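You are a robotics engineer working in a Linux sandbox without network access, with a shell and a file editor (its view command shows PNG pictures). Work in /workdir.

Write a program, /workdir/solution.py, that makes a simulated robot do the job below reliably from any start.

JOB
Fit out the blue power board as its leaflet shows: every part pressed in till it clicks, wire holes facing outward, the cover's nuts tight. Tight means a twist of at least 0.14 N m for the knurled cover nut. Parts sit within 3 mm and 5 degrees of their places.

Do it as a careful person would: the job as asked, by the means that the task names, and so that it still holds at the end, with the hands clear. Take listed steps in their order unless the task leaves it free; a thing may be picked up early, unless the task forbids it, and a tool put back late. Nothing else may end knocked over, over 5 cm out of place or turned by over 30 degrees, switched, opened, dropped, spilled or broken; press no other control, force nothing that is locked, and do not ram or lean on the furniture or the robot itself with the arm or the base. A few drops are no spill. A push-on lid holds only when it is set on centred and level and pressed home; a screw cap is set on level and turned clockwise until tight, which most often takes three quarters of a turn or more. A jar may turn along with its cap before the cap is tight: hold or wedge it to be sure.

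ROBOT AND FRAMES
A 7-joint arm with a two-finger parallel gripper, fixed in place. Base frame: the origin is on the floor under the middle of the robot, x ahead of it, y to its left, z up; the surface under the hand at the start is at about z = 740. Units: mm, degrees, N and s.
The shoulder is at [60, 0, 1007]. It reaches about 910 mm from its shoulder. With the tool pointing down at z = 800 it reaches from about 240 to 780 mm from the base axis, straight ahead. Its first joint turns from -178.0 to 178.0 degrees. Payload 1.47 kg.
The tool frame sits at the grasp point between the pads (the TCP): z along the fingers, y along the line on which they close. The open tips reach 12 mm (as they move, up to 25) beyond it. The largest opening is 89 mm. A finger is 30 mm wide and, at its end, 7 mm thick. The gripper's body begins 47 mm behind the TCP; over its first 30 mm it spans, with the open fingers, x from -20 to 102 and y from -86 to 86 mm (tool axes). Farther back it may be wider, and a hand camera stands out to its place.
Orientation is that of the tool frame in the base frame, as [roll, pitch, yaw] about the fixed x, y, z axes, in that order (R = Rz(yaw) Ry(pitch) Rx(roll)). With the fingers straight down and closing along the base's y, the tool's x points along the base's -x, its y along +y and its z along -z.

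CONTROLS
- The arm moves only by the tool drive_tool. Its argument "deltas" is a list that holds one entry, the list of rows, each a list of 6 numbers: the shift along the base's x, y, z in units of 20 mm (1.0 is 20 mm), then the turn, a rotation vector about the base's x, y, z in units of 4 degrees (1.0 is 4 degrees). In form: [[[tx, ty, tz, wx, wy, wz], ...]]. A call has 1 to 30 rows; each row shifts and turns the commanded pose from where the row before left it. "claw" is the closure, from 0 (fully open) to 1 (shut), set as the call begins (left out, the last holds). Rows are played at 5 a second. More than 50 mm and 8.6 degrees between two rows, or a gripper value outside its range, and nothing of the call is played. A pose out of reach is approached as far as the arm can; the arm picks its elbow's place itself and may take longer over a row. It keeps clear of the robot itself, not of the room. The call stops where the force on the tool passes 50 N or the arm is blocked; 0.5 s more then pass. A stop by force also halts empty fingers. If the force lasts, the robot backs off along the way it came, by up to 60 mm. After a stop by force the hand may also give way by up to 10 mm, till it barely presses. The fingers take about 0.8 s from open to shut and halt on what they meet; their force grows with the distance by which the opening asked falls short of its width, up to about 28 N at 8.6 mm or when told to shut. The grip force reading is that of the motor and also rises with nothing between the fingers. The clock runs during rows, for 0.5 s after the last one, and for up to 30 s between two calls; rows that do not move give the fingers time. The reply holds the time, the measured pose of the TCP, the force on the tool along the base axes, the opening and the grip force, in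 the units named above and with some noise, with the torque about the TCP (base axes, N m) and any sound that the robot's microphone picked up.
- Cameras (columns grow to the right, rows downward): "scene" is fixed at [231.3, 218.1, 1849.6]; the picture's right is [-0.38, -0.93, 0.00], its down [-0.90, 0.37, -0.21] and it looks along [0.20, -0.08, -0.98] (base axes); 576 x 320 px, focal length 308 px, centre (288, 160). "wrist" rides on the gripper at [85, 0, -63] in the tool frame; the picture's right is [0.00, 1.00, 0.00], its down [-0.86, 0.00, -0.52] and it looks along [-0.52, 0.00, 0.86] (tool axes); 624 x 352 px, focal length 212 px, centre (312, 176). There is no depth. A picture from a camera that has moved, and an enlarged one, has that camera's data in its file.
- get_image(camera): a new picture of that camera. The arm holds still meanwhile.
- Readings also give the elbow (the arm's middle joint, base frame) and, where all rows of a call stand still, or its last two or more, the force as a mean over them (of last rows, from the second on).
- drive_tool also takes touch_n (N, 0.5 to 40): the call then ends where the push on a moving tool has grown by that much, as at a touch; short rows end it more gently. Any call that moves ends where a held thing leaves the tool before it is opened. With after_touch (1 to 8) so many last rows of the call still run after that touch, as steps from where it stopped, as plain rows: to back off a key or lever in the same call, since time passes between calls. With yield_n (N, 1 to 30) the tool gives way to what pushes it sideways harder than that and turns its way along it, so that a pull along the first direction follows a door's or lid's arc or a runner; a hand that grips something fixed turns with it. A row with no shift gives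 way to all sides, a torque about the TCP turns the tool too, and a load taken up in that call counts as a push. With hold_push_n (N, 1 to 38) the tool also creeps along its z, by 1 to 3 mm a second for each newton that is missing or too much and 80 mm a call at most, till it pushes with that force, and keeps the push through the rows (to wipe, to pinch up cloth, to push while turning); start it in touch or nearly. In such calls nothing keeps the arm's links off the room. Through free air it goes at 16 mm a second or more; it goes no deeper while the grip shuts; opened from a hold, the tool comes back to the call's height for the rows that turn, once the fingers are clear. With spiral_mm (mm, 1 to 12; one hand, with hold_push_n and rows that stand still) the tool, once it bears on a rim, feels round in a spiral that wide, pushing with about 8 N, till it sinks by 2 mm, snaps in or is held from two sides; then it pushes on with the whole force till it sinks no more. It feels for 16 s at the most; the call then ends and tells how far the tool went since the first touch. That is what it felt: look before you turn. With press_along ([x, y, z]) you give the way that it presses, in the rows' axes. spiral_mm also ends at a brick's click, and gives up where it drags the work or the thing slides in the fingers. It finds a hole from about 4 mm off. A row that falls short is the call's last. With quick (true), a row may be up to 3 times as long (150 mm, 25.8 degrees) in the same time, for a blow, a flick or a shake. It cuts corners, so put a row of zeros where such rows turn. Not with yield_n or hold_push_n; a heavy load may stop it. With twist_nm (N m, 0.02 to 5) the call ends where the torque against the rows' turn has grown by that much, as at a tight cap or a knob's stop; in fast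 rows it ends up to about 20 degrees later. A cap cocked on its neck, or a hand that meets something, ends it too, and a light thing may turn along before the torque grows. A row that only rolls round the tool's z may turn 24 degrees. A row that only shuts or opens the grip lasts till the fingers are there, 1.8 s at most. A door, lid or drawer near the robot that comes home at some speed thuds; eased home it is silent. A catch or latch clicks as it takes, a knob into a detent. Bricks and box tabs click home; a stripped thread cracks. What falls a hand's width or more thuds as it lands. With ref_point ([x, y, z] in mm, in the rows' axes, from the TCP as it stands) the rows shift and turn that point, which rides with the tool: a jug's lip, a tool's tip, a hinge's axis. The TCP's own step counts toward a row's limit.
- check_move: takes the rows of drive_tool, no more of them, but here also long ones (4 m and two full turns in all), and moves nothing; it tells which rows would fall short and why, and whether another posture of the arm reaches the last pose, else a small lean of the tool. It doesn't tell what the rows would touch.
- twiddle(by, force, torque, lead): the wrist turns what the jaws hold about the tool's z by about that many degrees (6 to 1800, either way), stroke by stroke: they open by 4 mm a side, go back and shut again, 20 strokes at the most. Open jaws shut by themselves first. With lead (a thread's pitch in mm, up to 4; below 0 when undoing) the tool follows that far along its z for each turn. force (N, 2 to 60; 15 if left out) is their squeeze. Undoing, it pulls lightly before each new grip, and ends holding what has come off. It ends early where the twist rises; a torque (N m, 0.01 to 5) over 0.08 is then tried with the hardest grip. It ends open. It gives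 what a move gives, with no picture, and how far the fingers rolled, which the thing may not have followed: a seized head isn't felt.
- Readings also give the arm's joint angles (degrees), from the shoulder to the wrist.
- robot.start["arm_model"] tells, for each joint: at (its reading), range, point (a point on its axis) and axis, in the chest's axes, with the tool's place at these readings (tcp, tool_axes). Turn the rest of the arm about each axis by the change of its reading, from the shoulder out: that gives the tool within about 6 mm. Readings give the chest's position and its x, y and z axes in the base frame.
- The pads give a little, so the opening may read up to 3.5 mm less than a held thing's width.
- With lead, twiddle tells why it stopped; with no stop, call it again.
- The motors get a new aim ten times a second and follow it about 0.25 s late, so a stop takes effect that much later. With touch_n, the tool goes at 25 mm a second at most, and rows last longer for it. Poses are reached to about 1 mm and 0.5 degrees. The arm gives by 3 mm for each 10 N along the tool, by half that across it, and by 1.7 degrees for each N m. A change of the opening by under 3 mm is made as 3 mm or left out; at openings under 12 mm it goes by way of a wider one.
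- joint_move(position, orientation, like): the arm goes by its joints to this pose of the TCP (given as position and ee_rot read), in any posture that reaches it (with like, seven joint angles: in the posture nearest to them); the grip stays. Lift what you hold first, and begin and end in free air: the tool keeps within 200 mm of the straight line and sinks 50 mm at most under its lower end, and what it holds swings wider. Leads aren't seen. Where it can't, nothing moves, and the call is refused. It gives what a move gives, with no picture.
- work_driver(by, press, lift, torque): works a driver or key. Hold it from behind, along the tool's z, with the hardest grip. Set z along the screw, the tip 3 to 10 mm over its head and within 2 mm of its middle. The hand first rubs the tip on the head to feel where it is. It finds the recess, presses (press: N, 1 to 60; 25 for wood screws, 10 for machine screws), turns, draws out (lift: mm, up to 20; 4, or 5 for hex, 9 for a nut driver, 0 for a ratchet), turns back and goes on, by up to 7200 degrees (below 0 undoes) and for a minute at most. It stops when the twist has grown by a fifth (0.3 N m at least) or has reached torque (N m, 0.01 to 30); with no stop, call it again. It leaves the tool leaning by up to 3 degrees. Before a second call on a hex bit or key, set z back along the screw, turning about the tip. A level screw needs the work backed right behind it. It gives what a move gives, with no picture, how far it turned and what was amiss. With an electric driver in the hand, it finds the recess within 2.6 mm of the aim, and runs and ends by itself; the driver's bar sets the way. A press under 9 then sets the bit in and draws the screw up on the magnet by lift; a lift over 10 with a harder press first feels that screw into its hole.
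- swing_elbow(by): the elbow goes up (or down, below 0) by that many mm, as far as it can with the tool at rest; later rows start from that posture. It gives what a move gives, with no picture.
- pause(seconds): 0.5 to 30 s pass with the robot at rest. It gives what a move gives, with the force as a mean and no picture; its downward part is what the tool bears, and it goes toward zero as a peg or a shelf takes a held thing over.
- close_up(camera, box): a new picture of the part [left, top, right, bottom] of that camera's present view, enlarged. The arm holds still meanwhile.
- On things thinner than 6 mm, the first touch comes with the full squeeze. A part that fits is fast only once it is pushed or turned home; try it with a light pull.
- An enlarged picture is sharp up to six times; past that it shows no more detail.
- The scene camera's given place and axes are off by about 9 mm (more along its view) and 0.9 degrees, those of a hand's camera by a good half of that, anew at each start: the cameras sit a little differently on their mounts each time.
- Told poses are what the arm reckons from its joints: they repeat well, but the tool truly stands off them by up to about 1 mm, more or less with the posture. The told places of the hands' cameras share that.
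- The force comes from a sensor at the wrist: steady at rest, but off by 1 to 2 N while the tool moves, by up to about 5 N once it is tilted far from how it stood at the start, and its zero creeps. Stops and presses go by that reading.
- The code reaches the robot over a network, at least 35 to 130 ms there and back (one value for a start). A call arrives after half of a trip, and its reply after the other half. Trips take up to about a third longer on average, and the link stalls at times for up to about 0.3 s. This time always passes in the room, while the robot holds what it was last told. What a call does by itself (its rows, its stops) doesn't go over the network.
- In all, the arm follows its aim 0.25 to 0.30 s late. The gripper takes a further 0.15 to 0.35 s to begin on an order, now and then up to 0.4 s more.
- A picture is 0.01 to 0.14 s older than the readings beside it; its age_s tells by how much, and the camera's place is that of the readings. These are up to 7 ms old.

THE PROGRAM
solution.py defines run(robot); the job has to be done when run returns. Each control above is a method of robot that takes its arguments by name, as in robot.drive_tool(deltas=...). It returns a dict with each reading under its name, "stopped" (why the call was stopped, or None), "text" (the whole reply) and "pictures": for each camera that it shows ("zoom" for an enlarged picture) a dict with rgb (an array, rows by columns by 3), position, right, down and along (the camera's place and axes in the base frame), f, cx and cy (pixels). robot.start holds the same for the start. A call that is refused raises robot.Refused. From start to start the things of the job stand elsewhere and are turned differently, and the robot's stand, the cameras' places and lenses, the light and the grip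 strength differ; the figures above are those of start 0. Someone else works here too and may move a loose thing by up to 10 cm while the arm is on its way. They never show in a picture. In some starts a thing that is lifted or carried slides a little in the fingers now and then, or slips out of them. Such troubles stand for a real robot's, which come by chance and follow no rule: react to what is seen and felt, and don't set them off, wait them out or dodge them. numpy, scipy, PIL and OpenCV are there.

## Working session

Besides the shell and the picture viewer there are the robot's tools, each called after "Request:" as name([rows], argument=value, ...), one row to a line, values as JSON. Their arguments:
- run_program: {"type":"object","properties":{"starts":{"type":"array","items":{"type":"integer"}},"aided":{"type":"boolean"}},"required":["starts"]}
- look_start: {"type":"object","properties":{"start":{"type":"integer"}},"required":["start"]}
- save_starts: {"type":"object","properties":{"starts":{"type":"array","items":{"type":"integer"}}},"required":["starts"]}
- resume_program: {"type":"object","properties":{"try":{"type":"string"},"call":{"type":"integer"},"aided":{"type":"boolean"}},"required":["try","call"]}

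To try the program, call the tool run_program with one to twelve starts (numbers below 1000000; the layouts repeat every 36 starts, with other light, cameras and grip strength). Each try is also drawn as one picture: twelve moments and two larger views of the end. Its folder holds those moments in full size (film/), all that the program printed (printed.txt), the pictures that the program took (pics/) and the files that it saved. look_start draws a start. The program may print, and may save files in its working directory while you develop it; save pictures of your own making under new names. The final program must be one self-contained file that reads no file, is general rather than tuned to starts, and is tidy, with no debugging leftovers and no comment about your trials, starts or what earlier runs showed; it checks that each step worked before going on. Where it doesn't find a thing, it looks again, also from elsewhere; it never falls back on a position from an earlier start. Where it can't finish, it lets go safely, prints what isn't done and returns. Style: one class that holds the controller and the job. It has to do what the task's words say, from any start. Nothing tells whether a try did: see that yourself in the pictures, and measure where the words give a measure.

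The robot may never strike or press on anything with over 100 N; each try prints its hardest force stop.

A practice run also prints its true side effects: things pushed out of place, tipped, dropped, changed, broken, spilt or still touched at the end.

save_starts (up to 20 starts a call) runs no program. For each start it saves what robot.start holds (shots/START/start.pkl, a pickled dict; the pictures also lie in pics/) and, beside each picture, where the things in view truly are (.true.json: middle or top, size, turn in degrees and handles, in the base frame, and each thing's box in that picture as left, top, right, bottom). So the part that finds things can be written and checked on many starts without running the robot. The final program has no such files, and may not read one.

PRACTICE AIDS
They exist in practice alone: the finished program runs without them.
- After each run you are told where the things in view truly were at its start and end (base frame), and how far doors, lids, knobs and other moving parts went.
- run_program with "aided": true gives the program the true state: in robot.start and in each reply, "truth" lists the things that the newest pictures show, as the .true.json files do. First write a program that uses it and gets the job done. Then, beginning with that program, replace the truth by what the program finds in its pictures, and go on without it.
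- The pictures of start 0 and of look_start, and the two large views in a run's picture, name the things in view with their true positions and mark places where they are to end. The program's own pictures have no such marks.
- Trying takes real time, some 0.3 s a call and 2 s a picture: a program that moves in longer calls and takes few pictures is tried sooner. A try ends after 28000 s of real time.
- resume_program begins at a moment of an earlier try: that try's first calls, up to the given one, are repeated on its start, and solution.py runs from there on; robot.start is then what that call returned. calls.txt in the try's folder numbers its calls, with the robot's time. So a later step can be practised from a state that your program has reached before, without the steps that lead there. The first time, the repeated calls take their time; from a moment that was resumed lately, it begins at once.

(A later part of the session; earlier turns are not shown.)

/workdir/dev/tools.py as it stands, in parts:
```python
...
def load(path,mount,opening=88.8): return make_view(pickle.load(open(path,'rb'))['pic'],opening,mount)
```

```bash
cd /workdir && cat dev/src/a_geom.py dev/src/b_shape.py dev/src/c_models.py dev/src/d_view.py
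```

```text
"""Fits out the blue power board: fuses, cover, nuts, relays, buzzer, module and terminals."""
from functools import lru_cache
from types import SimpleNamespace as Record

import cv2
import numpy as np
from scipy import ndimage
from scipy.spatial.transform import Rotation

# ---------------------------------------------------------------- poses (4 x 4, mm and degrees)

X, Y, Z = np.eye(3)


def turn(vector):
    """The rotation matrix of a rotation vector, or of several."""
    return Rotation.from_rotvec(vector, degrees=True).as_matrix()


def turn_vector(matrix):
    return Rotation.from_matrix(matrix).as_rotvec(degrees=True)


def pose(position=(0, 0, 0), rotation=None):
    position = np.asarray(position, float)
    rotation = np.eye(3) if rotation is None else np.asarray(rotation)
    out = np.zeros(np.broadcast_shapes(position.shape[:-1], rotation.shape[:-2]) + (4, 4))
    out[..., :3, :3], out[..., :3, 3], out[..., 3, 3] = rotation, position, 1
    return out


def flat_pose(x, y, z, yaw):
    return pose((x, y, z), turn(Z * yaw))


def inverse(frame):
    return np.linalg.inv(frame)


def carry(frame, points):
    """Points of a frame, or of several frames, in the outer frame."""
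    points = np.asarray(points, float)
    shift = frame[..., None, :3, 3] if frame.ndim > 2 and points.ndim > 1 else frame[..., :3, 3]
    if points.ndim == 1:
        return frame[..., :3, :3] @ points + shift
    return points @ np.swapaxes(frame[..., :3, :3], -1, -2) + shift


def shifted(frame, shift):
    return pose(frame[..., :3, 3] + shift, frame[..., :3, :3])


def unit(vector):
    return vector / np.maximum(np.linalg.norm(vector, axis=-1, keepdims=True), 1e-9)


def length(vector):
    return np.linalg.norm(vector, axis=-1)


def angle_between(a, b):
    return np.degrees(np.arccos(np.clip(np.sum(unit(a) * unit(b), -1), -1, 1)))


def yaw_of(frame):
    return np.degrees(np.arctan2(frame[..., 1, 0], frame[..., 0, 0]))


def gap(a, b):
    """How far apart two poses are: mm and degrees."""
    return length(a[:3, 3] - b[:3, 3]), length(turn_vector(a[:3, :3] @ b[:3, :3].T))


def aligning(a, b):
    """The smallest rotation that takes direction a to direction b."""
    return turn(unit(np.cross(a, b)) * angle_between(a, b))


# ---------------------------------------------------------------- shapes
# A shape is a list of sample points on its edges and of the boxes that fill it. A row of edge
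# samples holds: point, tangent, the two faces' normals, fillet radius, kind, length stood for.

CREASE, LIMB, MARK, PIN = range(4)


def edge(a, b, n1, n2, step, kind=CREASE, fillet=0.0):
    a, b = np.asarray(a, float), np.asarray(b, float)
    count = max(1, int(round(length(b - a) / step + 0.013)))
    points = a + (b - a) * ((np.arange(count) + 0.5) / count)[:, None]
    rest = np.r_[unit(b - a), n1, n2, fillet, kind, length(b - a) / count]
    return np.c_[points, np.tile(rest, (count, 1))]


def box_edges(low, high, step, fillet=0.0, floor=True, corner=0.0):
    """The edges of a box; without the floor's if it grows out of something."""
    ends = np.array([low, high], float) + np.array([[fillet], [-fillet]])
    rows = []
    for along in range(3):
        i, j = (along + 1) % 3, (along + 2) % 3
        for si in (0, 1):
            for sj in (0, 1):
                if along == 2 and corner or not floor and (i == 2 and not si or j == 2 and not sj):
                    continue
                a, b = ends[0].copy(), ends[1].copy()
                a[i] = b[i] = ends[si, i]
                a[j] = b[j] = ends[sj, j]
                a[along] += corner
                b[along] -= corner
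                rows.append(edge(a, b, np.eye(3)[i] * (2 * si - 1), np.eye(3)[j] * (2 * sj - 1),
                                 step, CREASE, fillet))
    return np.vstack(rows)


def outline(corners, normal, step, kind=MARK, closed=True):
    """A line drawn on a face, or the rim of a thin blade, which shows from both sides."""
    corners, normal = np.asarray(corners, float), np.asarray(normal, float)
    pairs = list(zip(corners, np.roll(corners, -1, 0)))[:None if closed else -1]
    other = -normal if kind == PIN else normal
    return np.vstack([edge(a, b, normal, other, step, kind) for a, b in pairs])


def rectangle(x, y, z, wide, deep, step):
    signs = np.array([(-1, -1), (1, -1), (1, 1), (-1, 1)]) / 2
    return outline([(x + a * wide, y + b * deep, z) for a, b in signs], Z, step)


def circle(x, y, z, radius, step, normal=Z, rim=False, fillet=0.0):
    count = max(8, int(round(2 * np.pi * round(radius) / step)))
    a = np.arange(count) * 2 * np.pi / count
    out = np.c_[np.cos(a), np.sin(a), np.zeros(count)]
    face = np.tile(normal, (count, 1))
    points = np.array([x, y, z]) + out * (radius - fillet) - face * fillet
    rest = np.tile([fillet, CREASE if rim else MARK, 2 * np.pi * radius / count], (count, 1))
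    return np.c_[points, np.cross(Z, out), face, out if rim else face, rest]


def cylinder_edges(x, y, z0, z1, radius, step, fillet=0.0, floor=True):
    rows = [circle(x, y, z1, radius, step, Z, True, fillet)]
    if floor:
        rows.append(circle(x, y, z0, radius, step, -Z, True, fillet))
    for a in np.arange(0, 360, 15):
        at = np.array([x, y, 0]) + turn(Z * a)[:, 0] * radius
        rows.append(edge(at + Z * (z0 + fillet), at + Z * (z1 - fillet), turn(Z * (a - 7.5))[:, 0],
                         turn(Z * (a + 7.5))[:, 0], step, LIMB))
    return np.vstack(rows)


def block(x, y, z0, z1, wide, deep):
    return [(x - wide / 2, y - deep / 2, z0), (x + wide / 2, y + deep / 2, z1)]


def disc_blocks(x, y, z0, z1, radius):
    """Boxes that together nearly fill a cylinder."""
    return [block(x, y, z0, z1, 2 * radius * np.cos(a), 2 * radius * np.sin(a))
            for a in np.radians([20, 45, 70])]


def make_shape(rows, boxes, **extra):
    rows = np.vstack(rows)
    return Record(points=rows[:, :3], tangent=rows[:, 3:6], n1=rows[:, 6:9], n2=rows[:, 9:12],
                  fillet=rows[:, 12], kind=rows[:, 13].astype(int), span=rows[:, 14],
                  boxes=np.array(boxes, float).reshape(-1, 2, 3), **extra)


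def hidden(points, eye, boxes, shrink=0.25):
    """Which points lie behind or in one of the boxes, seen from the eye."""
    if not len(boxes) or not len(points):
        return np.zeros(len(points), bool)
    ray = (eye - points).astype(np.float32)
    ray[np.abs(ray) < 1e-6] = 1e-6
    near = np.zeros((len(points), len(boxes)), np.float32)
    far = np.ones_like(near)
    for k in range(3):
        a = (boxes[:, 0, k] + shrink - points[:, k, None]).astype(np.float32) / ray[:, k, None]
        b = (boxes[:, 1, k] - shrink - points[:, k, None]).astype(np.float32) / ray[:, k, None]
        near, far = np.maximum(near, np.minimum(a, b)), np.minimum(far, np.maximum(a, b))
    return (near < far).any(1)


def seen_edges(shape, eye):
    """The edge samples that show from the eye (shape's frame): index, point, is it a contour."""
    ray = unit(eye - shape.points)
    f1, f2 = np.sum(shape.n1 * ray, 1), np.sum(shape.n2 * ray, 1)
    contour = f1 * f2 <= 0
    shown = np.maximum(f1, f2) > np.where(shape.kind == MARK, 0.2, 0)
    shown &= (contour | (shape.kind != LIMB)) & (np.abs(np.sum(shape.tangent * ray, 1)) < 0.96)
    index = np.flatnonzero(shown)
    middle = unit(shape.n1[index] + shape.n2[index])
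    side = unit(np.cross(ray[index], shape.tangent[index]))
    side *= np.sign(np.sum(side * middle, 1))[:, None]
    fillet = shape.fillet[index, None]
    points = shape.points[index] + np.where(contour[index, None], side, middle) * fillet
    clear = ~hidden(shape.points[index] + (shape.n1[index] + shape.n2[index]) * fillet, eye, shape.boxes)
    return index[clear], points[clear], contour[index[clear]]


@lru_cache(maxsize=64)
def hand_boxes(opening):
    return np.zeros((0,2,3))
# ---------------------------------------------------------------- pictures and edge fitting

MOUNT = pose((85.49, 0, -63.24), np.c_[Y, (-0.8556, 0, -0.5177), (-0.5177, 0, 0.8556)])


def make_view(picture, opening, mount):
    """A picture of the hand camera with the tool's pose; mount is the camera's true place."""
    axes = Rotation.from_matrix(np.c_[picture["right"], picture["down"], picture["along"]])
    tool = pose(picture["position"], axes.as_matrix()) @ inverse(MOUNT)
    rgb = np.asarray(picture["rgb"], np.uint8)
    soft = cv2.GaussianBlur(rgb.astype(np.float32), (0, 0), 0.9)
    level = cv2.GaussianBlur(soft.mean(2), (0, 0), 2.0)[..., None] + 25
    dx = cv2.Sobel(soft, cv2.CV_32F, 1, 0, scale=1 / 8) / level
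    dy = cv2.Sobel(soft, cv2.CV_32F, 0, 1, scale=1 / 8) / level
    grain = max(0.002, float(np.percentile(length(dx[::3, ::3]), 35)))
    return Record(rgb=rgb, soft=soft, dx=dx, dy=dy, grain=grain, tool=tool, camera=tool @ mount,
                  opening=opening, f=float(picture["f"]), size=np.array(rgb.shape[1::-1]),
                  centre=np.array([picture["cx"], picture["cy"]]) - 0.5, screens=[])


def project(view, points):
    """Pixels and depths of points of the base frame."""
    local = (points - view.camera[:3, 3]) @ view.camera[:3, :3]
    depth = np.maximum(local[..., 2], 1.0)
    return local[..., :2] / depth[..., None] * view.f + view.centre, depth


def rays(view, pixels):
    local = (np.asarray(pixels, float) - view.centre) / view.f
    return unit(np.concatenate([local, np.ones(local.shape[:-1] + (1,))], -1)) @ view.camera[:3, :3].T


def on_level(view, pixels, z):
    """Where the rays of these pixels meet the level z."""
    ray, eye = rays(view, pixels), view.camera[:3, 3]
    return eye + ray * ((z - eye[2]) / np.minimum(ray[..., 2], -1e-3))[..., None]


def sample(image, pixels):
    pixels = np.asarray(pixels, np.float32)
    flat = pixels.reshape(1, -1, 2) if pixels.ndim != 3 else pixels
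    if not flat.size:
        return np.zeros(pixels.shape[:-1] + image.shape[2:], image.dtype)
    out = cv2.remap(image, flat[..., 0], flat[..., 1], cv2.INTER_LINEAR, borderMode=cv2.BORDER_REPLICATE)
    return out.reshape(pixels.shape[:-1] + image.shape[2:])


def in_sight(view, points, margin=3, hand=True):
    """Which points are in the picture and neither behind the hand nor behind a known thing."""
    pixels, depth = project(view, points)
    good = (depth > 20) & ((pixels > margin) & (pixels < view.size - 1 - margin)).all(-1)
    screens = view.screens + [(view.tool, hand_boxes(round(view.opening, 1)))] * hand
    for frame, boxes in screens:
        back = inverse(frame)
        good[good] = ~hidden(carry(back, points[good]), carry(back, view.camera[:3, 3]), boxes)
    return good


def find_edges(view, shape, frame, reach, hand=True):
    """Looks up to reach mm to both sides of each edge sample for the edge in the picture."""
    eye = view.camera[:3, 3]
    index, points, contour = seen_edges(shape, carry(inverse(frame), eye))
    points = carry(frame, points)
    good = in_sight(view, points, hand=hand)
    index, points, contour = index[good], points[good], contour[good]
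    across = unit(np.cross(points - eye, shape.tangent[index] @ frame[:3, :3].T))
    found = Record(index=index, points=points, across=across, contour=contour,
                   offset=np.zeros(len(index)), strength=np.zeros(len(index)), pixel=np.ones(len(index)))
    if not len(index):
        return found
    pixels, _ = project(view, points)
    normal = unit((across @ view.camera[:3, :3])[:, :2])
    scale = np.sum((project(view, points + 0.1 * across)[0] - pixels) * normal, 1) / 0.1
    half = int(np.ceil(max(2.0, reach * np.median(scale)))) + 1
    steps = np.arange(-half, half + 1)
    line = pixels[:, None] + steps[:, None] * normal[:, None]
    dx, dy = sample(view.dx, line), sample(view.dy, line)
    nx, ny = normal[:, 0, None, None], normal[:, 1, None, None]
    power = length(dx * nx + dy * ny)
    clean = np.maximum(power - 1.5 * length(dx * ny - dy * nx) - 1.5 * view.grain, 0)[:, 1:-1]
    peak = (power[:, 1:-1] >= power[:, :-2]) & (power[:, 1:-1] > power[:, 2:])
    strength = peak * clean / (clean + 0.012)
    best = np.argmax(strength * np.exp(-(steps[1:-1] / (0.8 * half)) ** 2), 1)
    row = np.arange(len(best))
    a, b, c = power[row, best], power[row, best + 1], power[row, best + 2]
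    fine = np.clip(0.5 * (a - c) / np.minimum(a - 2 * b + c, -1e-9), -0.5, 0.5)
    found.offset, found.strength, found.pixel = (steps[best + 1] + fine) / scale, strength[row, best], 1 / scale
    return found


def edge_weights(found, shape, reach):
    width = np.maximum(0.35 * reach, 0.6 * found.pixel)
    return (found.strength * shape.span[found.index] / (1 + (found.offset / width) ** 2) ** 2
            / (found.pixel ** 2 + 0.1 ** 2) * 0.1)


def levers(found, about):
    """How each edge sample moves across itself with a shift (mm) and a turn (degrees)."""
    return np.c_[found.across, np.radians(np.cross(found.points - about, found.across))]


def moved(frame, change):
    return pose(frame[:3, 3] + change[:3], turn(change[3:6]) @ frame[:3, :3])


def fit_shape(views, shape, frame, reaches=(2.5, 1.5, 0.8, 0.5), spread=(9, 9, 9, 20, 20, 20),
              axes=np.eye(3), slack=0.4):
    """Fits a shape's pose to the edges of the views. It stays near the given pose, within about
    spread (mm, degrees, along axes); each view may be off by slack mm, as the arm is."""
    first, count = frame, len(views)
    both = np.kron(np.eye(2), axes)
    prior = np.zeros((6 + 3 * count,) * 2)
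    prior[:6, :6] = both @ np.diag(1 / np.square(np.asarray(spread, float))) @ both.T
    prior[6:, 6:] = np.eye(3 * count) / (slack if count > 1 else 0.001) ** 2
    drift = np.zeros((count, 3))
    for reach in reaches:
        away = np.r_[frame[:3, 3] - first[:3, 3], turn_vector(frame[:3, :3] @ first[:3, :3].T), drift.ravel()]
        matrix, vector = prior.copy(), -prior @ away
        for k, view in enumerate(views):
            found = find_edges(view, shape, shifted(frame, drift[k]), reach)
            rows = np.zeros((len(found.index), len(vector)))
            rows[:, :6], rows[:, 6 + 3 * k:9 + 3 * k] = levers(found, frame[:3, 3]), found.across
            weighted = rows.T * edge_weights(found, shape, reach)
            matrix += weighted @ rows
            vector += weighted @ found.offset
        change = np.linalg.solve(matrix, vector)
        frame, drift = moved(frame, change), drift + change[6:].reshape(-1, 3)
    return frame, drift
```

```bash
cd /workdir && cat dev/src/e_search.py dev/tools.py dev/base0.py dev/build.py
```

```text
# ---------------------------------------------------------------- searching for a part's pose

BINS = 8


def edge_maps(view, centre, radius, cell):
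    """A patch about the centre, one pixel to a cell (mm): nearness of edges, for each direction."""
    middle, depth = project(view, centre)
    zoom = view.f / depth * cell
    half = int(radius / cell)
    tensor = [np.sum(a * b, 2) for a, b in ((view.dx, view.dx), (view.dy, view.dy), (view.dx, view.dy))]
    power = np.sqrt(tensor[0] + tensor[1])
    ridge = cv2.morphologyEx(power, cv2.MORPH_TOPHAT, np.ones((7, 7), np.uint8))
    ridge = np.maximum(ridge - 2 * view.grain, 0)
    ridge = ridge / (ridge + 0.012)
    direction = np.arctan2(2 * tensor[2], tensor[0] - tensor[1])
    warp = np.array([[zoom, 0, middle[0] - half * zoom], [0, zoom, middle[1] - half * zoom]])
    grow = np.ones((max(1, int(round(zoom))),) * 2, np.uint8)

    def cut(image):
        return cv2.warpAffine(image.astype(np.float32), warp, (2 * half + 1,) * 2,
                              flags=cv2.INTER_LINEAR | cv2.WARP_INVERSE_MAP, borderValue=0.3)

    maps = []
    for k in range(BINS):
        layer = ridge * np.clip((np.cos(direction - 2 * np.pi * k / BINS) - 0.3) / 0.5, 0, 1)
        layer = cut(cv2.dilate(cv2.blur(layer, (2, 2)), grow))
        near = cv2.dilate(layer, np.ones((3, 3), np.uint8))
        maps.append(np.maximum(layer, np.maximum(0.8 * near, 0.45 * cv2.dilate(near, np.ones((3, 3), np.uint8)))))
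    return maps, cut, middle, zoom, half


@lru_cache(maxsize=None)
def sphere_points(count):
    k = np.arange(count) + 0.5
    z, a = 1 - 2 * k / count, np.pi * (1 + 5 ** 0.5) * k
    return np.c_[np.sqrt(1 - z * z) * np.cos(a), np.sqrt(1 - z * z) * np.sin(a), z]


def edge_worth(shape, index, contour):
    kind = shape.kind[index]
    return shape.span[index] * np.where(kind == PIN, 1.3, np.where(contour | (kind == MARK), 1.0, 0.5))


def aspects(shape, count=56):
    """For many directions of view, a fixed number of the edge samples that show, with their worth."""
    if not hasattr(shape, "aspects"):
        picks, worths = [], []
        for way in sphere_points(400):
            index, _, contour = seen_edges(shape, shape.middle + way * 160)
            total = np.cumsum(edge_worth(shape, index, contour))
            picks.append(index[np.searchsorted(total, (np.arange(count) + 0.5) / count * total[-1])])
            worths.append(total[-1])
        shape.aspects = np.array(picks), np.array(worths)
    return shape.aspects


def coarse_poses(patches, shape, rotations, places, keep):
    """Tries each rotation with the shape's middle at each place, and returns the best poses."""
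    picks, worths = aspects(shape)
    centre = places.mean(0)
    total = np.zeros((len(rotations), len(places)), np.float32)
    for view, stack, middle, zoom, half in patches:
        size = 2 * half + 1
        eye = unit(view.camera[:3, 3] - centre)
        aspect = np.argmax(eye @ rotations @ sphere_points(400).T, 1)
        index = picks[aspect]
        points = centre + (shape.points[index] - shape.middle) @ np.swapaxes(rotations, 1, 2)
        pixels = project(view, points)[0]
        way = project(view, points + shape.tangent[index] @ np.swapaxes(rotations, 1, 2))[0] - pixels
        layer = np.round((np.arctan2(way[..., 1], way[..., 0]) / np.pi + 0.5) * BINS).astype(int) % BINS
        inner = project(view, centre + (shape.core - shape.middle) @ np.swapaxes(rotations, 1, 2))[0]
        shifts = np.round((project(view, places)[0] - project(view, centre)[0]) / zoom / 2).astype(int) * 2
        shifts, which = np.unique(shifts[:, 1] * size + shifts[:, 0], return_inverse=True)

        def gather(spots, layers):
            cell = np.round((spots - middle) / zoom).astype(int) + half
            cell = ((layers * size + cell[..., 1]) * size + cell[..., 0]).astype(np.int32)
            return np.stack([stack.take(cell + shift, mode="clip").mean(1) for shift in shifts], 1)

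        score = (gather(pixels, layer) - 0.3) * (worths[aspect] / worths.mean())[:, None] ** 0.5
        total += (score + 0.6 * gather(inner, BINS))[:, which]
    lowest = ((shape.corners - shape.middle) @ rotations[:, 2].T).min(0)[:, None] + places[:, 2]
    return total, lowest


def best_poses(total, shape, rotations, places, keep):
    poses = []
    for flat in np.argsort(-total, axis=None)[:1500]:
        r, p = np.unravel_index(flat, total.shape)
        frame = pose(places[p] - rotations[r] @ shape.middle, rotations[r])
        if all(length(places[p] - q) > 4.5 or np.trace(rotations[r] @ other[:3, :3].T) < 2.86 for other, q, _ in poses):
            poses.append((frame, places[p], total[r, p]))
            if len(poses) == keep:
                break
    return [(score, frame) for frame, _, score in poses]


def edge_support(views, shape, frame, drift=None):
    """How well a pose explains the edges: a score to compare poses by, and the share that is found."""
    score, hit, all_ = 0.0, 0.0, 1e-6
    for k, view in enumerate(views):
        found = find_edges(view, shape, frame if drift is None else shifted(frame, drift[k]), 0.7)
        match = found.strength * np.exp(-(found.offset / np.maximum(0.45, 1.2 * found.pixel)) ** 2)
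        worth = edge_worth(shape, found.index, found.contour)
        score += worth @ (match - 0.3)
        hit, all_ = hit + worth @ match, all_ + worth.sum()
    return score / len(views), hit / all_


def rest_rotations(ups, step):
    return np.array([turn(Z * yaw) @ (aligning(up, Z) if up[2] > -0.99 else turn(X * 180))
                     for up in np.array(ups, float) for yaw in np.arange(0, 360, step)])


def grid_places(centre, radius, levels, step=1.5):
    line = np.arange(-radius, radius + 0.1, step)
    return np.array([(centre[0] + a, centre[1] + b, z) for a in line for b in line for z in levels
                     if a * a + b * b <= radius * radius + 1])


import sys,pickle,glob,os,time; sys.path.insert(0,'/workdir/dev')
from lib import *
np.set_printoptions(suppress=True,precision=2,linewidth=170)
def draw(view,shape,frame,img=None,color=(255,0,255),up=1,gain=1.6,hand=True):
    if img is None:
        img=(255*(view.rgb/255.)**(1/gain)).astype(np.uint8); img=cv2.resize(img,None,fx=up,fy=up,interpolation=cv2.INTER_CUBIC)
    idx,p,c=seen_edges(shape,carry(inverse(frame),view.camera[:3,3])); P=carry(frame,p); g=in_sight(view,P,hand=hand)
    T=shape.tangent[idx]@frame[:3,:3].T*shape.span[idx,None]*.22
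    for a,b in zip(project(view,(P-T)[g])[0],project(view,(P+T)[g])[0]):
        cv2.line(img,tuple((((a+.5)*up-.5)*16).astype(int).tolist()),tuple((((b+.5)*up-.5)*16).astype(int).tolist()),color,1,cv2.LINE_AA,4)
    return img
def grid(imgs,out,cols=3,scale=1,labels=None):
    h=max(i.shape[0] for i in imgs); w=max(i.shape[1] for i in imgs)
    M=np.zeros((h*((len(imgs)+cols-1)//cols),w*cols,3),np.uint8)
    for k,i in enumerate(imgs):
        i=np.ascontiguousarray(i)
        if labels: cv2.putText(i,str(labels[k]),(3,14),cv2.FONT_HERSHEY_SIMPLEX,.45,(255,255,0),1,cv2.LINE_AA)
        M[k//cols*h:k//cols*h+i.shape[0],k%cols*w:k%cols*w+i.shape[1]]=i
    if scale!=1: M=cv2.resize(M,None,fx=scale,fy=scale,interpolation=cv2.INTER_AREA)
    cv2.imwrite(out,M[...,::-1])
def fitdims(groups,builder,P,free,reaches=(3,2,1.5,1,.7,.5,.4,.4),mount=None,fitmount=False,slack=.5,spread=(9,9,9,9,9,9),hand=True):
    """groups: list of dict(views,frame,arg); P dict of params (updated)"""
    for reach in reaches:
        nv=sum(len(g['views']) for g in groups); n0=len(free)+6; n=n0+6*len(groups)+3*nv
        H=np.zeros((n,n)); b=np.zeros(n); k=n0+6*len(groups); tot=[]
        H[np.arange(len(free)),np.arange(len(free))]+=1/1.**2
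        H[len(free):n0,len(free):n0]+=np.eye(6)*(.01 if fitmount else 1e9)
        for gi,g in enumerate(groups):
            sh=builder(P,*g.get('arg',())); g.setdefault('drift',np.zeros((len(g['views']),3))); g.setdefault('f0',g['frame'])
            D=[]
            for f in free:
                s2=builder({**P,f:P[f]+1e-4},*g.get('arg',())); D.append((s2.points+unit(s2.n1+s2.n2)*s2.fillet[:,None]-sh.points-unit(sh.n1+sh.n2)*sh.fillet[:,None])/1e-4 if len(s2.points)==len(sh.points) else 0*sh.points)
            D=np.array(D).reshape(len(free),len(sh.points),3)
            o=n0+6*gi; pr=1/np.square(np.array(g.get('spread',spread),float)); H[o:o+6,o:o+6]+=np.diag(pr)
            b[o:o+6]-=pr*np.r_[g['frame'][:3,3]-g['f0'][:3,3],turn_vector(g['frame'][:3,:3]@g['f0'][:3,:3].T)]
            for vi,v in enumerate(g['views']):
                if mount is not None: v.camera=v.tool@mount
                fd=find_edges(v,sh,shifted(g['frame'],g['drift'][vi]),reach,hand=hand)
                J=np.zeros((len(fd.index),n)); J[:,:len(free)]=np.einsum('fnk,nk->nf',D[:,fd.index],fd.across@g['frame'][:3,:3])
                J[:,len(free):n0]=-levers(fd,v.camera[:3,3])@np.kron(np.eye(2),v.tool[:3,:3])
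                J[:,o:o+6]=levers(fd,g['frame'][:3,3]); J[:,k:k+3]=fd.across
                w=edge_weights(fd,sh,reach); H+=(J.T*w)@J; b+=(J.T*w)@fd.offset
                sl=g.get('slack',slack); H[k:k+3,k:k+3]+=np.eye(3)/sl**2; b[k:k+3]-=g['drift'][vi]/sl**2; k+=3; tot+=list(fd.offset[fd.strength>.3])
        x=np.linalg.solve(H,b); k=n0+6*len(groups)
        for i,f in enumerate(free): P[f]+=x[i]
        if mount is not None: mount=moved(mount,x[len(free):n0])
        for gi,g in enumerate(groups):
            g['frame']=moved(g['frame'],x[n0+6*gi:n0+6*gi+6]); m=len(g['views']); g['drift']+=x[k:k+3*m].reshape(-1,3); k+=3*m
    print('med res',np.median(np.abs(tot)).round(3),{f:round(float(P[f]),2) for f in free})
    return mount
def load(path,mount,opening=88.8): return make_view(pickle.load(open(path,'rb'))['pic'],opening,mount)
import numpy as np, pickle
from scipy.spatial.transform import Rotation as Rot
from PIL import Image
def R_of(r): return Rot.from_euler('xyz', r, degrees=True).as_matrix()
def Rz(a): return Rot.from_euler('z', a, degrees=True).as_matrix()
def Ry(a): return Rot.from_euler('y', a, degrees=True).as_matrix()
def Rx(a): return Rot.from_euler('x', a, degrees=True).as_matrix()
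DOWN=np.diag([-1.,1,-1])
CAM=np.array([85.,0,-63])
class B:
    def __init__(s,robot):
        s.r=robot; s.last=robot.start; s.n=0
    def pose(s): return np.array(s.last['position'],float), R_of(s.last['ee_rot'])
    def move(s,p,R=None,step=45,ang=8,**kw):
        p0,R0=s.pose()
        if R is None: R=R0
        d=np.array(p,float)-p0; w=Rot.from_matrix(R@R0.T).as_rotvec(degrees=True)
        n=int(max(1,np.ceil(np.linalg.norm(d)/step),np.ceil(np.linalg.norm(w)/ang)))
        row=list(d/n/20)+list(w/n/4)
        while n>0:
            k=min(n,30); n-=k
            s.last=s.r.drive_tool(deltas=[[row]*k],**kw)
            if s.last['stopped']: print('stopped',s.last['stopped']); break
        return s.last
    def save(s,name,rep):
        for c,p in rep['pictures'].items():
            Image.fromarray(np.asarray(p['rgb'],np.uint8)).save(f'{name}_{c}.png')
            pickle.dump(dict(pic=p,pos=rep.get('position'),rot=rep.get('ee_rot'),truth=rep.get('truth')),open(f'{name}_{c}.pkl','wb'))
def proj(pic,P):
    d=np.asarray(P,float)-pic['position']; z=d@pic['along']
    return np.stack([pic['cx']+pic['f']*(d@pic['right'])/z, pic['cy']+pic['f']*(d@pic['down'])/z],-1)
def wristpic(b):
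    p,R=b.pose()
    return dict(position=p+R@CAM,right=R@[0,1,0],down=R@[-0.856,0,-0.517],along=R@[-0.517,0,0.856],f=212.1,cx=312,cy=176)
def zoom(b,P,z,name):
    u,v=proj(wristpic(b),P); w,h=624/z/2,352/z/2
    u=np.clip(u,w,624-w); v=np.clip(v,h,352-h)
    r=b.r.close_up(camera='wrist',box=[int(u-w),int(v-h),int(u+w),int(v+h)]); b.save(name,r); return r
def lookR(az,el):
    # camera looks from azimuth az (camera side), el = angle of the optical axis from vertical
    return Rz(az)@Ry(31.2-el)@Rz(180)@DOWN if False else Rz(az)@Ry(el-31.2)@Rz(180)@DOWN
ALONG=np.array([-0.517,0,0.856])
def look(b,P,az,el,dist,z,name):
    R=lookR(az,el); c=np.array(P,float)-R@ALONG*dist
    r=b.move(c-R@CAM,R)
    e=np.linalg.norm(np.array(r['position'])-(c-R@CAM))
    if e>4: print('short',name,e)
    return zoom(b,P,z,name)
import glob,sys
src=''.join(open(f).read() for f in sorted(glob.glob('/workdir/dev/src/*.py')))
open('/workdir/dev/lib.py','w').write(src)
extra=''.join(open(f).read() for f in sys.argv[1:] if f!='final')
if len(sys.argv)>1: open('/workdir/solution.py','w').write(src+extra)
```

```bash
cd /workdir && cat dev/fit_board.py dev/fit_parts.py; cat solution.py
```

```text
from tools import *
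h,z,dv=pickle.load(open('dev/h1.pkl','rb'))
mount=MOUNT@pose(h[:3],turn(h[3:]))
d='runs/006_start0/'
names=[f'cal{k}' for k in range(8)]+[f'{n}{k}' for n in ['relsock','fusesock','modsock','buzsock','head','stud'] for k in range(3)]
V=[load(f'{d}{n}_zoom.pkl',mount) for n in names]
P=dict(pw=256,pd=146,pz=5,bw=246,bd=136,bz=6.6,r0=-100,rp=46,rv=46,rw=30,rd=30,rz=19.6,f0=-86,fp=24,fv=0,fw=21,fd=21,fz=15.6,mu=94,mv=42,mw=38,md=38,mz=15.6,zu=100,zv=-8,zw=22,zd=22,zz=15.6,
 h0=-90,h1=-45,h2=-2,h3=42,h4=91,hv=-48,hd=12,hl=7,hz=15.5,s0=-112,s1=60,sz=34,st=49.5,sr=2.5,sv=0,cu=117,cv=62,cr=3,cz=8,sl=6.,sw=1.5,so=4.6,hi=8.5,hil=3.5)
def board(P):
    p=Record(**P); st=3; rows=[]; boxes=[]
    def add(b,**k): rows.append(box_edges(*b,st,**k)); boxes.append(b)
    add(block(0,0,0,p.pz,p.pw,p.pd),corner=7,fillet=.5); add(block(0,0,p.pz,p.bz,p.bw,p.bd),corner=2,floor=False)
    for i in range(4): add(block(p.r0+i*p.rp,p.rv,p.bz,p.rz,p.rw,p.rd),fillet=.3)
    for i in range(6):
        add(block(p.f0+i*p.fp,p.fv,p.bz,p.fz,p.fw,p.fd),fillet=.3)
        for s in(-1,1): rows.append(rectangle(p.f0+i*p.fp,p.fv+s*p.so,p.fz,p.sw,p.sl,st))
    add(block(p.mu,p.mv,p.bz,p.mz,p.mw,p.md),fillet=.3); add(block(p.zu,p.zv,p.bz,p.zz,p.zw,p.zd),fillet=.3)
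    for i,n in enumerate([6,2,4,3,5]):
        add(block(P[f'h{i}'],p.hv,p.bz,p.hz,n*5.08+p.hl,p.hd)); rows.append(rectangle(P[f'h{i}'],p.hv,p.hz,n*5.08+p.hil,p.hi,st))
    for u in (p.s0,p.s1):
        rows.append(cylinder_edges(u,p.sv,p.sz,p.st,p.sr,st,floor=False,fillet=.8)); boxes+=disc_blocks(u,p.sv,p.bz,p.sz,4.5)+disc_blocks(u,p.sv,p.sz,p.st,2.4)
    for a in(-1,1):
        for b in(-1,1): rows.append(circle(a*p.cu,b*p.cv,p.cz,p.cr,2))
    return make_shape(rows,boxes)
g=dict(views=V,frame=flat_pose(545,53,740,-89),spread=(9,9,.05,.05,.05,9))
fitdims([g],board,P,[],mount=mount,reaches=(3,2))
mount=fitdims([g],board,P,list(P),mount=mount,fitmount=True,reaches=(3,2.5,2,2,1.5,1.5,1,1,.7,.5,.4,.4))
print(g['frame'][:3,3],yaw_of(g['frame']),mount[:3,3],turn_vector(mount[:3,:3]@MOUNT[:3,:3].T)); print(g['drift'].T)
np.save('dev/mount0.npy',mount)
grid([draw(V[i],board(P),shifted(g['frame'],g['drift'][i]))[::-1,::-1] for i in [0,3,9,12,15,18,21,23,24]],'pics/a.png')
from tools import *
mount=np.load('dev/mount0.npy')
def fin(rows,boxes,body):
    b=np.array(boxes,float); lo,hi=b[:,0].min(0),b[:,1].max(0)
    corners=np.array([[x[i,0],x[j,1],x[k,2]] for x in b for i in(0,1) for j in(0,1) for k in(0,1)])
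    bb=np.array(body,float); core=bb[0]+(bb[1]-bb[0])*np.array([(i,j,k) for i in(.15,.85) for j in(.15,.85) for k in(.15,.85)])
    return make_shape(rows,boxes,middle=(lo+hi)/2,corners=corners,core=core)
def blade(x,y,along,w,l,tipw,tipl,st):
    a=np.array(along,float); o=np.array([x,y,0.])
    return outline([o+a*u+Z*v for u,v in[(-w/2,0),(-w/2,tipl-l),(-tipw/2,-l),(tipw/2,-l),(w/2,tipl-l),(w/2,0)]],np.cross(a,Z),st,PIN,False)
def fuse(P):
    p=Record(**P); st=1.5; b=block(0,0,0,p.h1,p.t,p.w); r=block(0,0,p.h1,p.h,p.rt,p.rw)
    return fin([box_edges(*b,st,fillet=.3),box_edges(*r,st,fillet=.3)]+[blade(0,s*p.o,Y,p.bw,p.bl,p.tw,p.tl,st) for s in(-1,1)],[b,r,block(0,0,-p.bl,0,.4,14)],b)
def relay(P):
    p=Record(**P); st=2; b=block(0,0,0,p.h,p.w,p.w)
    return fin([box_edges(*b,st,fillet=p.f),rectangle(0,p.sy,p.h,p.sw,p.sd,st)]+[blade(x,y,a,p.bw,p.bl,p.tw,p.tl,st) for x,y,a in[(-p.o,0,Y),(p.o,0,Y),(0,p.ob,X),(0,-p.of,Y)]],[b,block(0,0,-p.bl,-p.bl+.1,16,16)],b)
def term(P,n):
    p=Record(**P); st=1.5; L=p.l0+p.pp*n; b=block(0,0,0,p.h,L,p.d); g=block(0,p.o,-p.pl+p.c,0,L-p.dl,p.pd)
    return fin([box_edges(*b,st,fillet=p.f),box_edges(*g,st),outline([(a*(L-p.dl-2*p.c2)/2,p.o+c*(p.pd/2-p.c2),-p.pl) for a,c in[(-1,-1),(1,-1),(1,1),(-1,1)]],-Z,st)],[b,g],b)
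def nut(P):
    p=Record(**P); return fin([cylinder_edges(0,0,0,p.h,p.r,2),circle(0,0,p.h,p.hr,1.5)],disc_blocks(0,0,0,p.h,p.r),block(0,0,0,p.h,16,16))
def buz(P):
    p=Record(**P); return fin([cylinder_edges(0,0,0,p.h,p.r,2,fillet=p.f),circle(0,0,p.h,p.hr,1.5)]+[cylinder_edges(s*6,0,-6,0,.9,1.5) for s in(-1,1)],disc_blocks(0,0,0,p.h,p.r)+[block(0,0,-6,0,1,1)],block(0,0,0,p.h,16,16))
def mod(P):
    p=Record(**P); b=block(0,0,0,p.h,p.w,p.w); F=[block((i-4)*p.fp,p.fy,p.h,p.H,p.ft,p.fl) for i in range(9)]
    pins=[(-p.a,p.b),(p.c,p.d),(p.e,p.g),(-p.i,-p.j)]
    return fin([box_edges(*b,2.5,fillet=p.f)]+[box_edges(*f,3,floor=False) for f in F]+[cylinder_edges(x,y,-p.pl,0,p.pr,1.5) for x,y in pins],[b]+F+[block(0,0,-6,-5.9,24,24)],b)
UPS=[X,-X,Y,-Y,Z,-Z]
def init(views,shape,c,ups=UPS):
    c=np.array(c,float); R=rest_rotations(ups,8); pl=grid_places(c,3,[c[2]]); pat=[]
    for v in views:
        maps,cut,mid,zoom,half=edge_maps(v,c,45,.75); pat.append((v,np.array(maps+[0*maps[0]]).ravel(),mid,zoom,half))
    t=time.time(); tot,low=coarse_poses(pat,shape,R,pl,0); out=[]
    for s,f in best_poses(tot,shape,R,pl,12):
        f,dr=fit_shape(views,shape,f); out.append((edge_support(views,shape,f,dr),f))
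    out.sort(key=lambda a:-a[0][0]); print(np.round([o[0] for o in out[:4]],2).tolist(),round(time.time()-t,2),carry(out[0][1],shape.middle)); return out[0][1]
a='runs/005_start0/'; b='runs/006_start0/'
def VV(d,n,k): return [load(f'{d}{n}{i}_zoom.pkl',mount) for i in range(k)]
ims=[]
def go(builder,P,items,free=None,show=2):
    G=[]
    for views,c,arg,ups in items:
        G.append(dict(views=views,frame=init(views,builder(P,*arg),c,ups),arg=arg))
    fitdims(G,builder,P,free or list(P),reaches=(1.5,1.2,1,1,.7,.7,.5,.5,.4,.4))
    for g in G:
        print('   ',g['frame'][:3,3],g['frame'][2,:3])
        for i in range(show): ims.append(draw(g['views'][-1-i],builder(P,*g['arg']),shifted(g['frame'],g['drift'][-1-i]))[::-1,::-1][:,110:-110])
go(fuse,dict(h1=10.3,h=12.3,t=3.8,w=18.4,rt=5,rw=19,o=4.6,bw=5.2,bl=6.5,tw=3,tl=1.8),[(VV(a,'orange',3),(452,-309,742),(),UPS),(VV(a,'purple',3),(356,-325,742),(),UPS)],show=1)
go(relay,dict(h=25,w=28,f=1,sy=-10,sw=22,sd=3,bw=6.3,bl=11,tw=4,tl=2,o=8.4,ob=8,of=8.4),[(VV(a,'grey',3),(345,166,754),(),UPS)])
go(term,dict(l0=4,pp=5,h=14,d=15,o=2,pl=8,c=1.5,c2=1,dl=2,pd=7,f=.7),[(VV(b,'four',4),(633,-215,753),(4,),UPS),(VV(b,'two',4),(645,-138,753),(2,),UPS)])
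go(nut,dict(h=12,r=11.5,hr=2.5),[(VV(a,'nut',3),(438,59,746),(),[Z])],show=1)
go(buz,dict(h=15,r=12,f=1,hr=2),[(VV(b,'buz',2),(697,-76,751),(),[Z])],show=1)
go(mod,dict(h=10,w=40,f=1,fp=4.6,fy=3,H=22,ft=1.3,fl=33,a=12,b=12,c=12,d=5,e=12,g=-5,i=12,j=12,pl=6,pr=.9),[(VV(a,'mod',3)+VV(b,'modlow',2),(367,362,754),(),[Z])])
grid(ims,'pics/a.png',4)
import numpy as np, pickle
from scipy.spatial.transform import Rotation as Rot
from PIL import Image
def R_of(r): return Rot.from_euler('xyz', r, degrees=True).as_matrix()
def Rz(a): return Rot.from_euler('z', a, degrees=True).as_matrix()
def Ry(a): return Rot.from_euler('y', a, degrees=True).as_matrix()
def Rx(a): return Rot.from_euler('x', a, degrees=True).as_matrix()
DOWN=np.diag([-1.,1,-1])
CAM=np.array([85.,0,-63])
class B:
    def __init__(s,robot):
        s.r=robot; s.last=robot.start; s.n=0
    def pose(s): return np.array(s.last['position'],float), R_of(s.last['ee_rot'])
    def move(s,p,R=None,step=45,ang=8,**kw):
        p0,R0=s.pose()
        if R is None: R=R0
        d=np.array(p,float)-p0; w=Rot.from_matrix(R@R0.T).as_rotvec(degrees=True)
        n=int(max(1,np.ceil(np.linalg.norm(d)/step),np.ceil(np.linalg.norm(w)/ang)))
        row=list(d/n/20)+list(w/n/4)
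        while n>0:
            k=min(n,30); n-=k
            s.last=s.r.drive_tool(deltas=[[row]*k],**kw)
            if s.last['stopped']: print('stopped',s.last['stopped']); break
        return s.last
    def save(s,name,rep):
        for c,p in rep['pictures'].items():
            Image.fromarray(np.asarray(p['rgb'],np.uint8)).save(f'{name}_{c}.png')
            pickle.dump(dict(pic=p,pos=rep.get('position'),rot=rep.get('ee_rot'),truth=rep.get('truth')),open(f'{name}_{c}.pkl','wb'))
def proj(pic,P):
    d=np.asarray(P,float)-pic['position']; z=d@pic['along']
    return np.stack([pic['cx']+pic['f']*(d@pic['right'])/z, pic['cy']+pic['f']*(d@pic['down'])/z],-1)
def wristpic(b):
    p,R=b.pose()
    return dict(position=p+R@CAM,right=R@[0,1,0],down=R@[-0.856,0,-0.517],along=R@[-0.517,0,0.856],f=212.1,cx=312,cy=176)
def zoom(b,P,z,name):
    u,v=proj(wristpic(b),P); w,h=624/z/2,352/z/2
    u=np.clip(u,w,624-w); v=np.clip(v,h,352-h)
    r=b.r.close_up(camera='wrist',box=[int(u-w),int(v-h),int(u+w),int(v+h)]); b.save(name,r); return r
def lookR(az,el):
    # camera looks from azimuth az (camera side), el = angle of the optical axis from vertical
    return Rz(az)@Ry(31.2-el)@Rz(180)@DOWN if False else Rz(az)@Ry(el-31.2)@Rz(180)@DOWN
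ALONG=np.array([-0.517,0,0.856])
def look(b,P,az,el,dist,z,name):
    R=lookR(az,el); c=np.array(P,float)-R@ALONG*dist
    r=b.move(c-R@CAM,R)
    e=np.linalg.norm(np.array(r['position'])-(c-R@CAM))
    if e>4: print('short',name,e)
    return zoom(b,P,z,name)
def run(robot):
    b=B(robot)
    b.last=robot.joint_move(position=[450,0,950],orientation=[180,0,0],like=[0,0,0,100,0,80,0])
    def show(t): print(t,b.last['clock'],b.last['position'],b.last['ee_rot'],b.last['joint angles'])
    show('jm')
    for i in range(2):
        b.last=robot.drive_tool(deltas=[[[0]*6]*2]); show('zero')
    for i in range(6):
        b.last=robot.drive_tool(deltas=[[[0.01,0,0,0,0,0]]]); show('+0.2x')
    for i in range(4):
        b.last=robot.drive_tool(deltas=[[[-0.025,0,0,0,0,0]]]); show('-0.5x')
    for i in range(4):
        b.last=robot.drive_tool(deltas=[[[0,0.05,0,0,0,0]]]); show('+1y')
    for i in range(6):
        b.last=robot.drive_tool(deltas=[[[0,1.0*(-1)**i,0,0,0,0]]*3]); show('+-60y')
    print(robot.check_move(deltas=[[[10,0,-5,0,0,0],[10,0,0,0,0,0],[0,0,0,0,0,50]]]))
    C=[545,53,745]
    for k,(az,el,d) in enumerate([(0,10,240),(90,10,240),(150,25,260),(80,40,260),(0,35,250),(-80,40,260),(-150,25,260),(-90,10,240)]):
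        look(b,C,az,el,d,1.9,f'cal{k}')
    # details; board x = -y, board y = +x
    def W(u,v,z): return np.array([545+v+0.0175*u,53-u+0.0175*v,z])
    for nm,P in [('relsock',W(-10,45,755)),('fusesock',W(-20,0,755)),('modsock',W(98,42,752)),('buzsock',W(90,-8,755)),('head',W(-70,-52,750)),('stud',W(-107,0,770))]:
        for k,(az,el) in enumerate([(-90,5),(-150,45),(-60,45)]):
            look(b,P,az,el,190,6 if nm not in('head',) else 5,f'{nm}{k}')
    b.move([450,0,950],Rz(180)@DOWN)
    for nm,P in [('trayA',[570,-215,750]),('trayB',[575,265,750])]:
        for k,(az,el) in enumerate([(0,5),(-90,40),(90,40)]):
            look(b,P,az,el,260,1.7,f'{nm}{k}')
    for nm,P in [('fnest',[492,-190,750]),('tnest',[548,-190,750]),('four',[633,-215,753]),('two',[645,-138,753])]:
        for k,(az,el,d) in enumerate([(0,5,190),(-120,45,170),(0,45,170),(120,45,170)]):
            look(b,P,az,el,d,6,f'{nm}{k}')
    for nm,P in [('buz',[697,-76,750]),('cov',[665,76,747]),('covend',[665,-5,747])]:
        for k,(az,el,d) in enumerate([(150,55,200),(90,65,200)] if nm=='buz' else [(150,30,200),(90,45,200)]):
            look(b,P,az,el,d,2 if nm=='cov' else 6,f'{nm}{k}')
    b.move([450,0,950],Rz(180)@DOWN)
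    for k,(az,el,d) in enumerate([(-60,70,200),(0,70,200),(60,70,200)]):
        look(b,[367,362,752],az,el,d,6,f'modlow{k}')
```

View /workdir/start0/pics/000_scene.png

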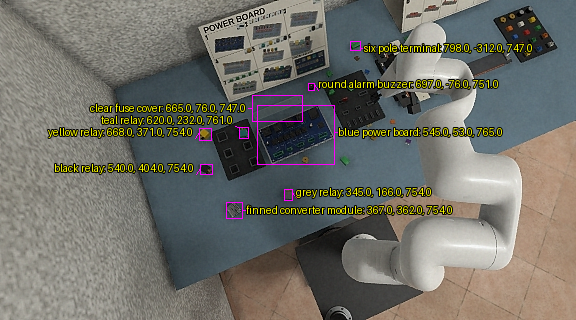

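```bash
cd /workdir && cat dev/mont.py; ls runs/006_start0 | grep png | tr '\n' ' '; python3 -c "
import json
for t in json.load(open('shots/0/pics/000_scene.true.json')) if 0 else []: print(t)
"; ls shots/0 shots/0/pics; python3 -c "
import json,glob
for f in glob.glob('shots/0/pics/*.true.json'):
    d=json.load(open(f)); print(f,type(d))
    for t in (d if isinstance(d,list) else d.get('things',d)): print(t)
"
```

```text
import sys,glob
from PIL import Image, ImageDraw
def mont(files,out,cols=3,scale=1.0,rot=True,gain=1):
    ims=[Image.open(f).convert('RGB') for f in files]
    if rot: ims=[i.rotate(180) for i in ims]
    if gain!=1: ims=[i.point(lambda v:min(255,int(255*(v/255)**(1/gain)))) for i in ims]
    w,h=int(max(i.size[0] for i in ims)*scale),int(max(i.size[1] for i in ims)*scale)
    M=Image.new('RGB',(w*cols,h*((len(ims)+cols-1)//cols)))
    for i,im in enumerate(ims):
        im=im.resize((int(im.size[0]*scale),int(im.size[1]*scale)),Image.LANCZOS); ImageDraw.Draw(im).text((3,3),files[i].split('/')[-1][:-4],fill=(255,255,0))
        M.paste(im,((i%cols)*w,(i//cols)*h))
    M.save(out)
if __name__=='__main__':
    d=sys.argv[1]; fs=[]
    for p in sys.argv[3:]: fs+=sorted(glob.glob(f'{d}/{p}*.png'))
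    mont(fs,sys.argv[2],gain=1.6)
buz0_zoom.png buz1_zoom.png buzsock0_zoom.png buzsock1_zoom.png buzsock2_zoom.png cal0_zoom.png cal1_zoom.png cal2_zoom.png cal3_zoom.png cal4_zoom.png cal5_zoom.png cal6_zoom.png cal7_zoom.png cov0_zoom.png cov1_zoom.png covend0_zoom.png covend1_zoom.png film.png fnest0_zoom.png fnest1_zoom.png fnest2_zoom.png fnest3_zoom.png four0_zoom.png four1_zoom.png four2_zoom.png four3_zoom.png fusesock0_zoom.png fusesock1_zoom.png fusesock2_zoom.png head0_zoom.png head1_zoom.png head2_zoom.png modlow0_zoom.png modlow1_zoom.png modlow2_zoom.png modsock0_zoom.png modsock1_zoom.png modsock2_zoom.png relsock0_zoom.png relsock1_zoom.png relsock2_zoom.png stud0_zoom.png stud1_zoom.png stud2_zoom.png tnest0_zoom.png tnest1_zoom.png tnest2_zoom.png tnest3_zoom.png trayA0_zoom.png trayA1_zoom.png trayA2_zoom.png trayB0_zoom.png trayB1_zoom.png trayB2_zoom.png two0_zoom.png two1_zoom.png two2_zoom.png two3_zoom.png shots/0:
pics
start.pkl

shots/0/pics:
000_scene.json
000_scene.png
000_scene.true.json
000_wrist.json
000_wrist.png
000_wrist.true.json
shots/0/pics/000_wrist.true.json <class 'dict'>
{'name': 'blue power board', 'centre': [545.0, 53.0, 765.0], 'size': [256.0, 146.0, 50.0], 'yaw': -89.0, 'tilt': 0, 'foot_top_z': [740.0, 790.0], 'box': [388, 100, 574, 186]}
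{'name': 'clear fuse cover', 'centre': [665.0, 76.0, 747.0], 'size': [194.0, 34.0, 15.0], 'yaw': -89.0, 'tilt': 0, 'foot_top_z': [740.0, 755.0], 'box': [408, 194, 516, 215]}
{'name': 'black relay', 'centre': [540.0, 404.0, 754.0], 'size': [28.0, 28.0, 36.0], 'yaw': -136.0, 'tilt': 90, 'foot_top_z': [740.0, 768.0]}
{'name': 'grey relay', 'centre': [345.0, 166.0, 754.0], 'size': [28.0, 28.0, 36.0], 'yaw': -28.0, 'tilt': 90, 'foot_top_z': [740.0, 768.0], 'box': [612, 0, 624, 14]}
{'name': 'yellow relay', 'centre': [668.0, 371.0, 754.0], 'size': [28.0, 28.0, 36.0], 'yaw': 118.0, 'tilt': 90, 'foot_top_z': [740.0, 768.0], 'box': [592, 196, 624, 219]}
{'name': 'teal relay', 'centre': [620.0, 232.0, 761.0], 'size': [28.0, 28.0, 36.0], 'yaw': 169.0, 'tilt': 95, 'foot_top_z': [746.0, 777.0], 'box': [543, 176, 582, 200]}
{'name': 'purple blade fuse', 'centre': [356.0, -325.0, 742.0], 'size': [5.0, 19.0, 19.0], 'yaw': 132.0, 'tilt': 87, 'foot_top_z': [739.0, 746.0], 'box': [209, 0, 230, 22]}
{'name': 'orange blade fuse', 'centre': [452.0, -309.0, 742.0], 'size': [5.0, 19.0, 19.0], 'yaw': -26.0, 'tilt': 87, 'foot_top_z': [739.0, 746.0], 'box': [240, 81, 255, 99]}
{'name': 'brown blade fuse', 'centre': [744.0, -298.0, 742.0], 'size': [5.0, 19.0, 19.0], 'yaw': -75.0, 'tilt': 87, 'foot_top_z': [739.0, 746.0], 'box': [269, 229, 280, 237]}
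{'name': 'red blade fuse', 'centre': [595.0, -173.0, 756.0], 'size': [5.0, 19.0, 19.0], 'yaw': -12.0, 'tilt': 19, 'foot_top_z': [745.0, 768.0], 'box': [330, 176, 343, 183]}
{'name': 'blue blade fuse', 'centre': [673.0, -306.0, 742.0], 'size': [5.0, 19.0, 19.0], 'yaw': 130.0, 'tilt': 87, 'foot_top_z': [739.0, 746.0], 'box': [260, 204, 272, 214]}
{'name': 'yellow blade fuse', 'centre': [469.0, -217.0, 749.0], 'size': [5.0, 19.0, 19.0], 'yaw': -178.0, 'tilt': 180, 'foot_top_z': [740.0, 759.0], 'box': [303, 100, 316, 106]}
{'name': 'finned converter module', 'centre': [367.0, 362.0, 754.0], 'size': [40.0, 40.0, 28.0], 'yaw': -167.0, 'tilt': 0, 'foot_top_z': [740.0, 768.0]}
{'name': 'round alarm buzzer', 'centre': [697.0, -76.0, 751.0], 'size': [24.0, 24.0, 21.0], 'yaw': -34.0, 'tilt': 0, 'foot_top_z': [740.0, 761.0], 'box': [374, 213, 386, 226]}
{'name': 'six pole terminal', 'centre': [798.0, -312.0, 747.0], 'size': [34.0, 15.0, 22.0], 'yaw': -86.0, 'tilt': 90, 'foot_top_z': [740.0, 755.0], 'box': [261, 245, 278, 257]}
{'name': 'two pole terminal', 'centre': [645.0, -138.0, 753.0], 'size': [14.0, 15.0, 22.0], 'yaw': 113.0, 'tilt': 90, 'foot_top_z': [746.0, 760.0], 'box': [346, 194, 359, 206]}
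shots/0/pics/000_scene.true.json <class 'dict'>
{'name': 'blue power board', 'centre': [545.0, 53.0, 765.0], 'size': [256.0, 146.0, 50.0], 'yaw': -89.0, 'tilt': 0, 'foot_top_z': [740.0, 790.0], 'box': [257, 105, 334, 164]}
{'name': 'clear fuse cover', 'centre': [665.0, 76.0, 747.0], 'size': [194.0, 34.0, 15.0], 'yaw': -89.0, 'tilt': 0, 'foot_top_z': [740.0, 755.0], 'box': [252, 95, 302, 121]}
{'name': 'black relay', 'centre': [540.0, 404.0, 754.0], 'size': [28.0, 28.0, 36.0], 'yaw': -136.0, 'tilt': 90, 'foot_top_z': [740.0, 768.0], 'box': [200, 164, 212, 174]}
{'name': 'grey relay', 'centre': [345.0, 166.0, 754.0], 'size': [28.0, 28.0, 36.0], 'yaw': -28.0, 'tilt': 90, 'foot_top_z': [740.0, 768.0], 'box': [284, 189, 292, 200]}
{'name': 'yellow relay', 'centre': [668.0, 371.0, 754.0], 'size': [28.0, 28.0, 36.0], 'yaw': 118.0, 'tilt': 90, 'foot_top_z': [740.0, 768.0], 'box': [199, 128, 211, 140]}
{'name': 'teal relay', 'centre': [620.0, 232.0, 761.0], 'size': [28.0, 28.0, 36.0], 'yaw': 169.0, 'tilt': 95, 'foot_top_z': [746.0, 777.0], 'box': [239, 127, 248, 138]}
{'name': 'purple blade fuse', 'centre': [356.0, -325.0, 742.0], 'size': [5.0, 19.0, 19.0], 'yaw': 132.0, 'tilt': 87, 'foot_top_z': [739.0, 746.0]}
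{'name': 'orange blade fuse', 'centre': [452.0, -309.0, 742.0], 'size': [5.0, 19.0, 19.0], 'yaw': -26.0, 'tilt': 87, 'foot_top_z': [739.0, 746.0]}
{'name': 'brown blade fuse', 'centre': [744.0, -298.0, 742.0], 'size': [5.0, 19.0, 19.0], 'yaw': -75.0, 'tilt': 87, 'foot_top_z': [739.0, 746.0]}
{'name': 'red blade fuse', 'centre': [595.0, -173.0, 756.0], 'size': [5.0, 19.0, 19.0], 'yaw': -12.0, 'tilt': 19, 'foot_top_z': [745.0, 768.0]}
{'name': 'blue blade fuse', 'centre': [673.0, -306.0, 742.0], 'size': [5.0, 19.0, 19.0], 'yaw': 130.0, 'tilt': 87, 'foot_top_z': [739.0, 746.0]}
{'name': 'yellow blade fuse', 'centre': [469.0, -217.0, 749.0], 'size': [5.0, 19.0, 19.0], 'yaw': -178.0, 'tilt': 180, 'foot_top_z': [740.0, 759.0]}
{'name': 'finned converter module', 'centre': [367.0, 362.0, 754.0], 'size': [40.0, 40.0, 28.0], 'yaw': -167.0, 'tilt': 0, 'foot_top_z': [740.0, 768.0], 'box': [226, 202, 242, 218]}
{'name': 'round alarm buzzer', 'centre': [697.0, -76.0, 751.0], 'size': [24.0, 24.0, 21.0], 'yaw': -34.0, 'tilt': 0, 'foot_top_z': [740.0, 761.0], 'box': [308, 83, 314, 90]}
{'name': 'six pole terminal', 'centre': [798.0, -312.0, 747.0], 'size': [34.0, 15.0, 22.0], 'yaw': -86.0, 'tilt': 90, 'foot_top_z': [740.0, 755.0], 'box': [350, 41, 360, 50]}
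{'name': 'two pole terminal', 'centre': [645.0, -138.0, 753.0], 'size': [14.0, 15.0, 22.0], 'yaw': 113.0, 'tilt': 90, 'foot_top_z': [746.0, 760.0]}
```

```bash
cd /workdir && python3 dev/mont.py runs/006_start0 pics/a.png trayA trayB fnest0 tnest0 tnest1
```

```text
(no output)
```

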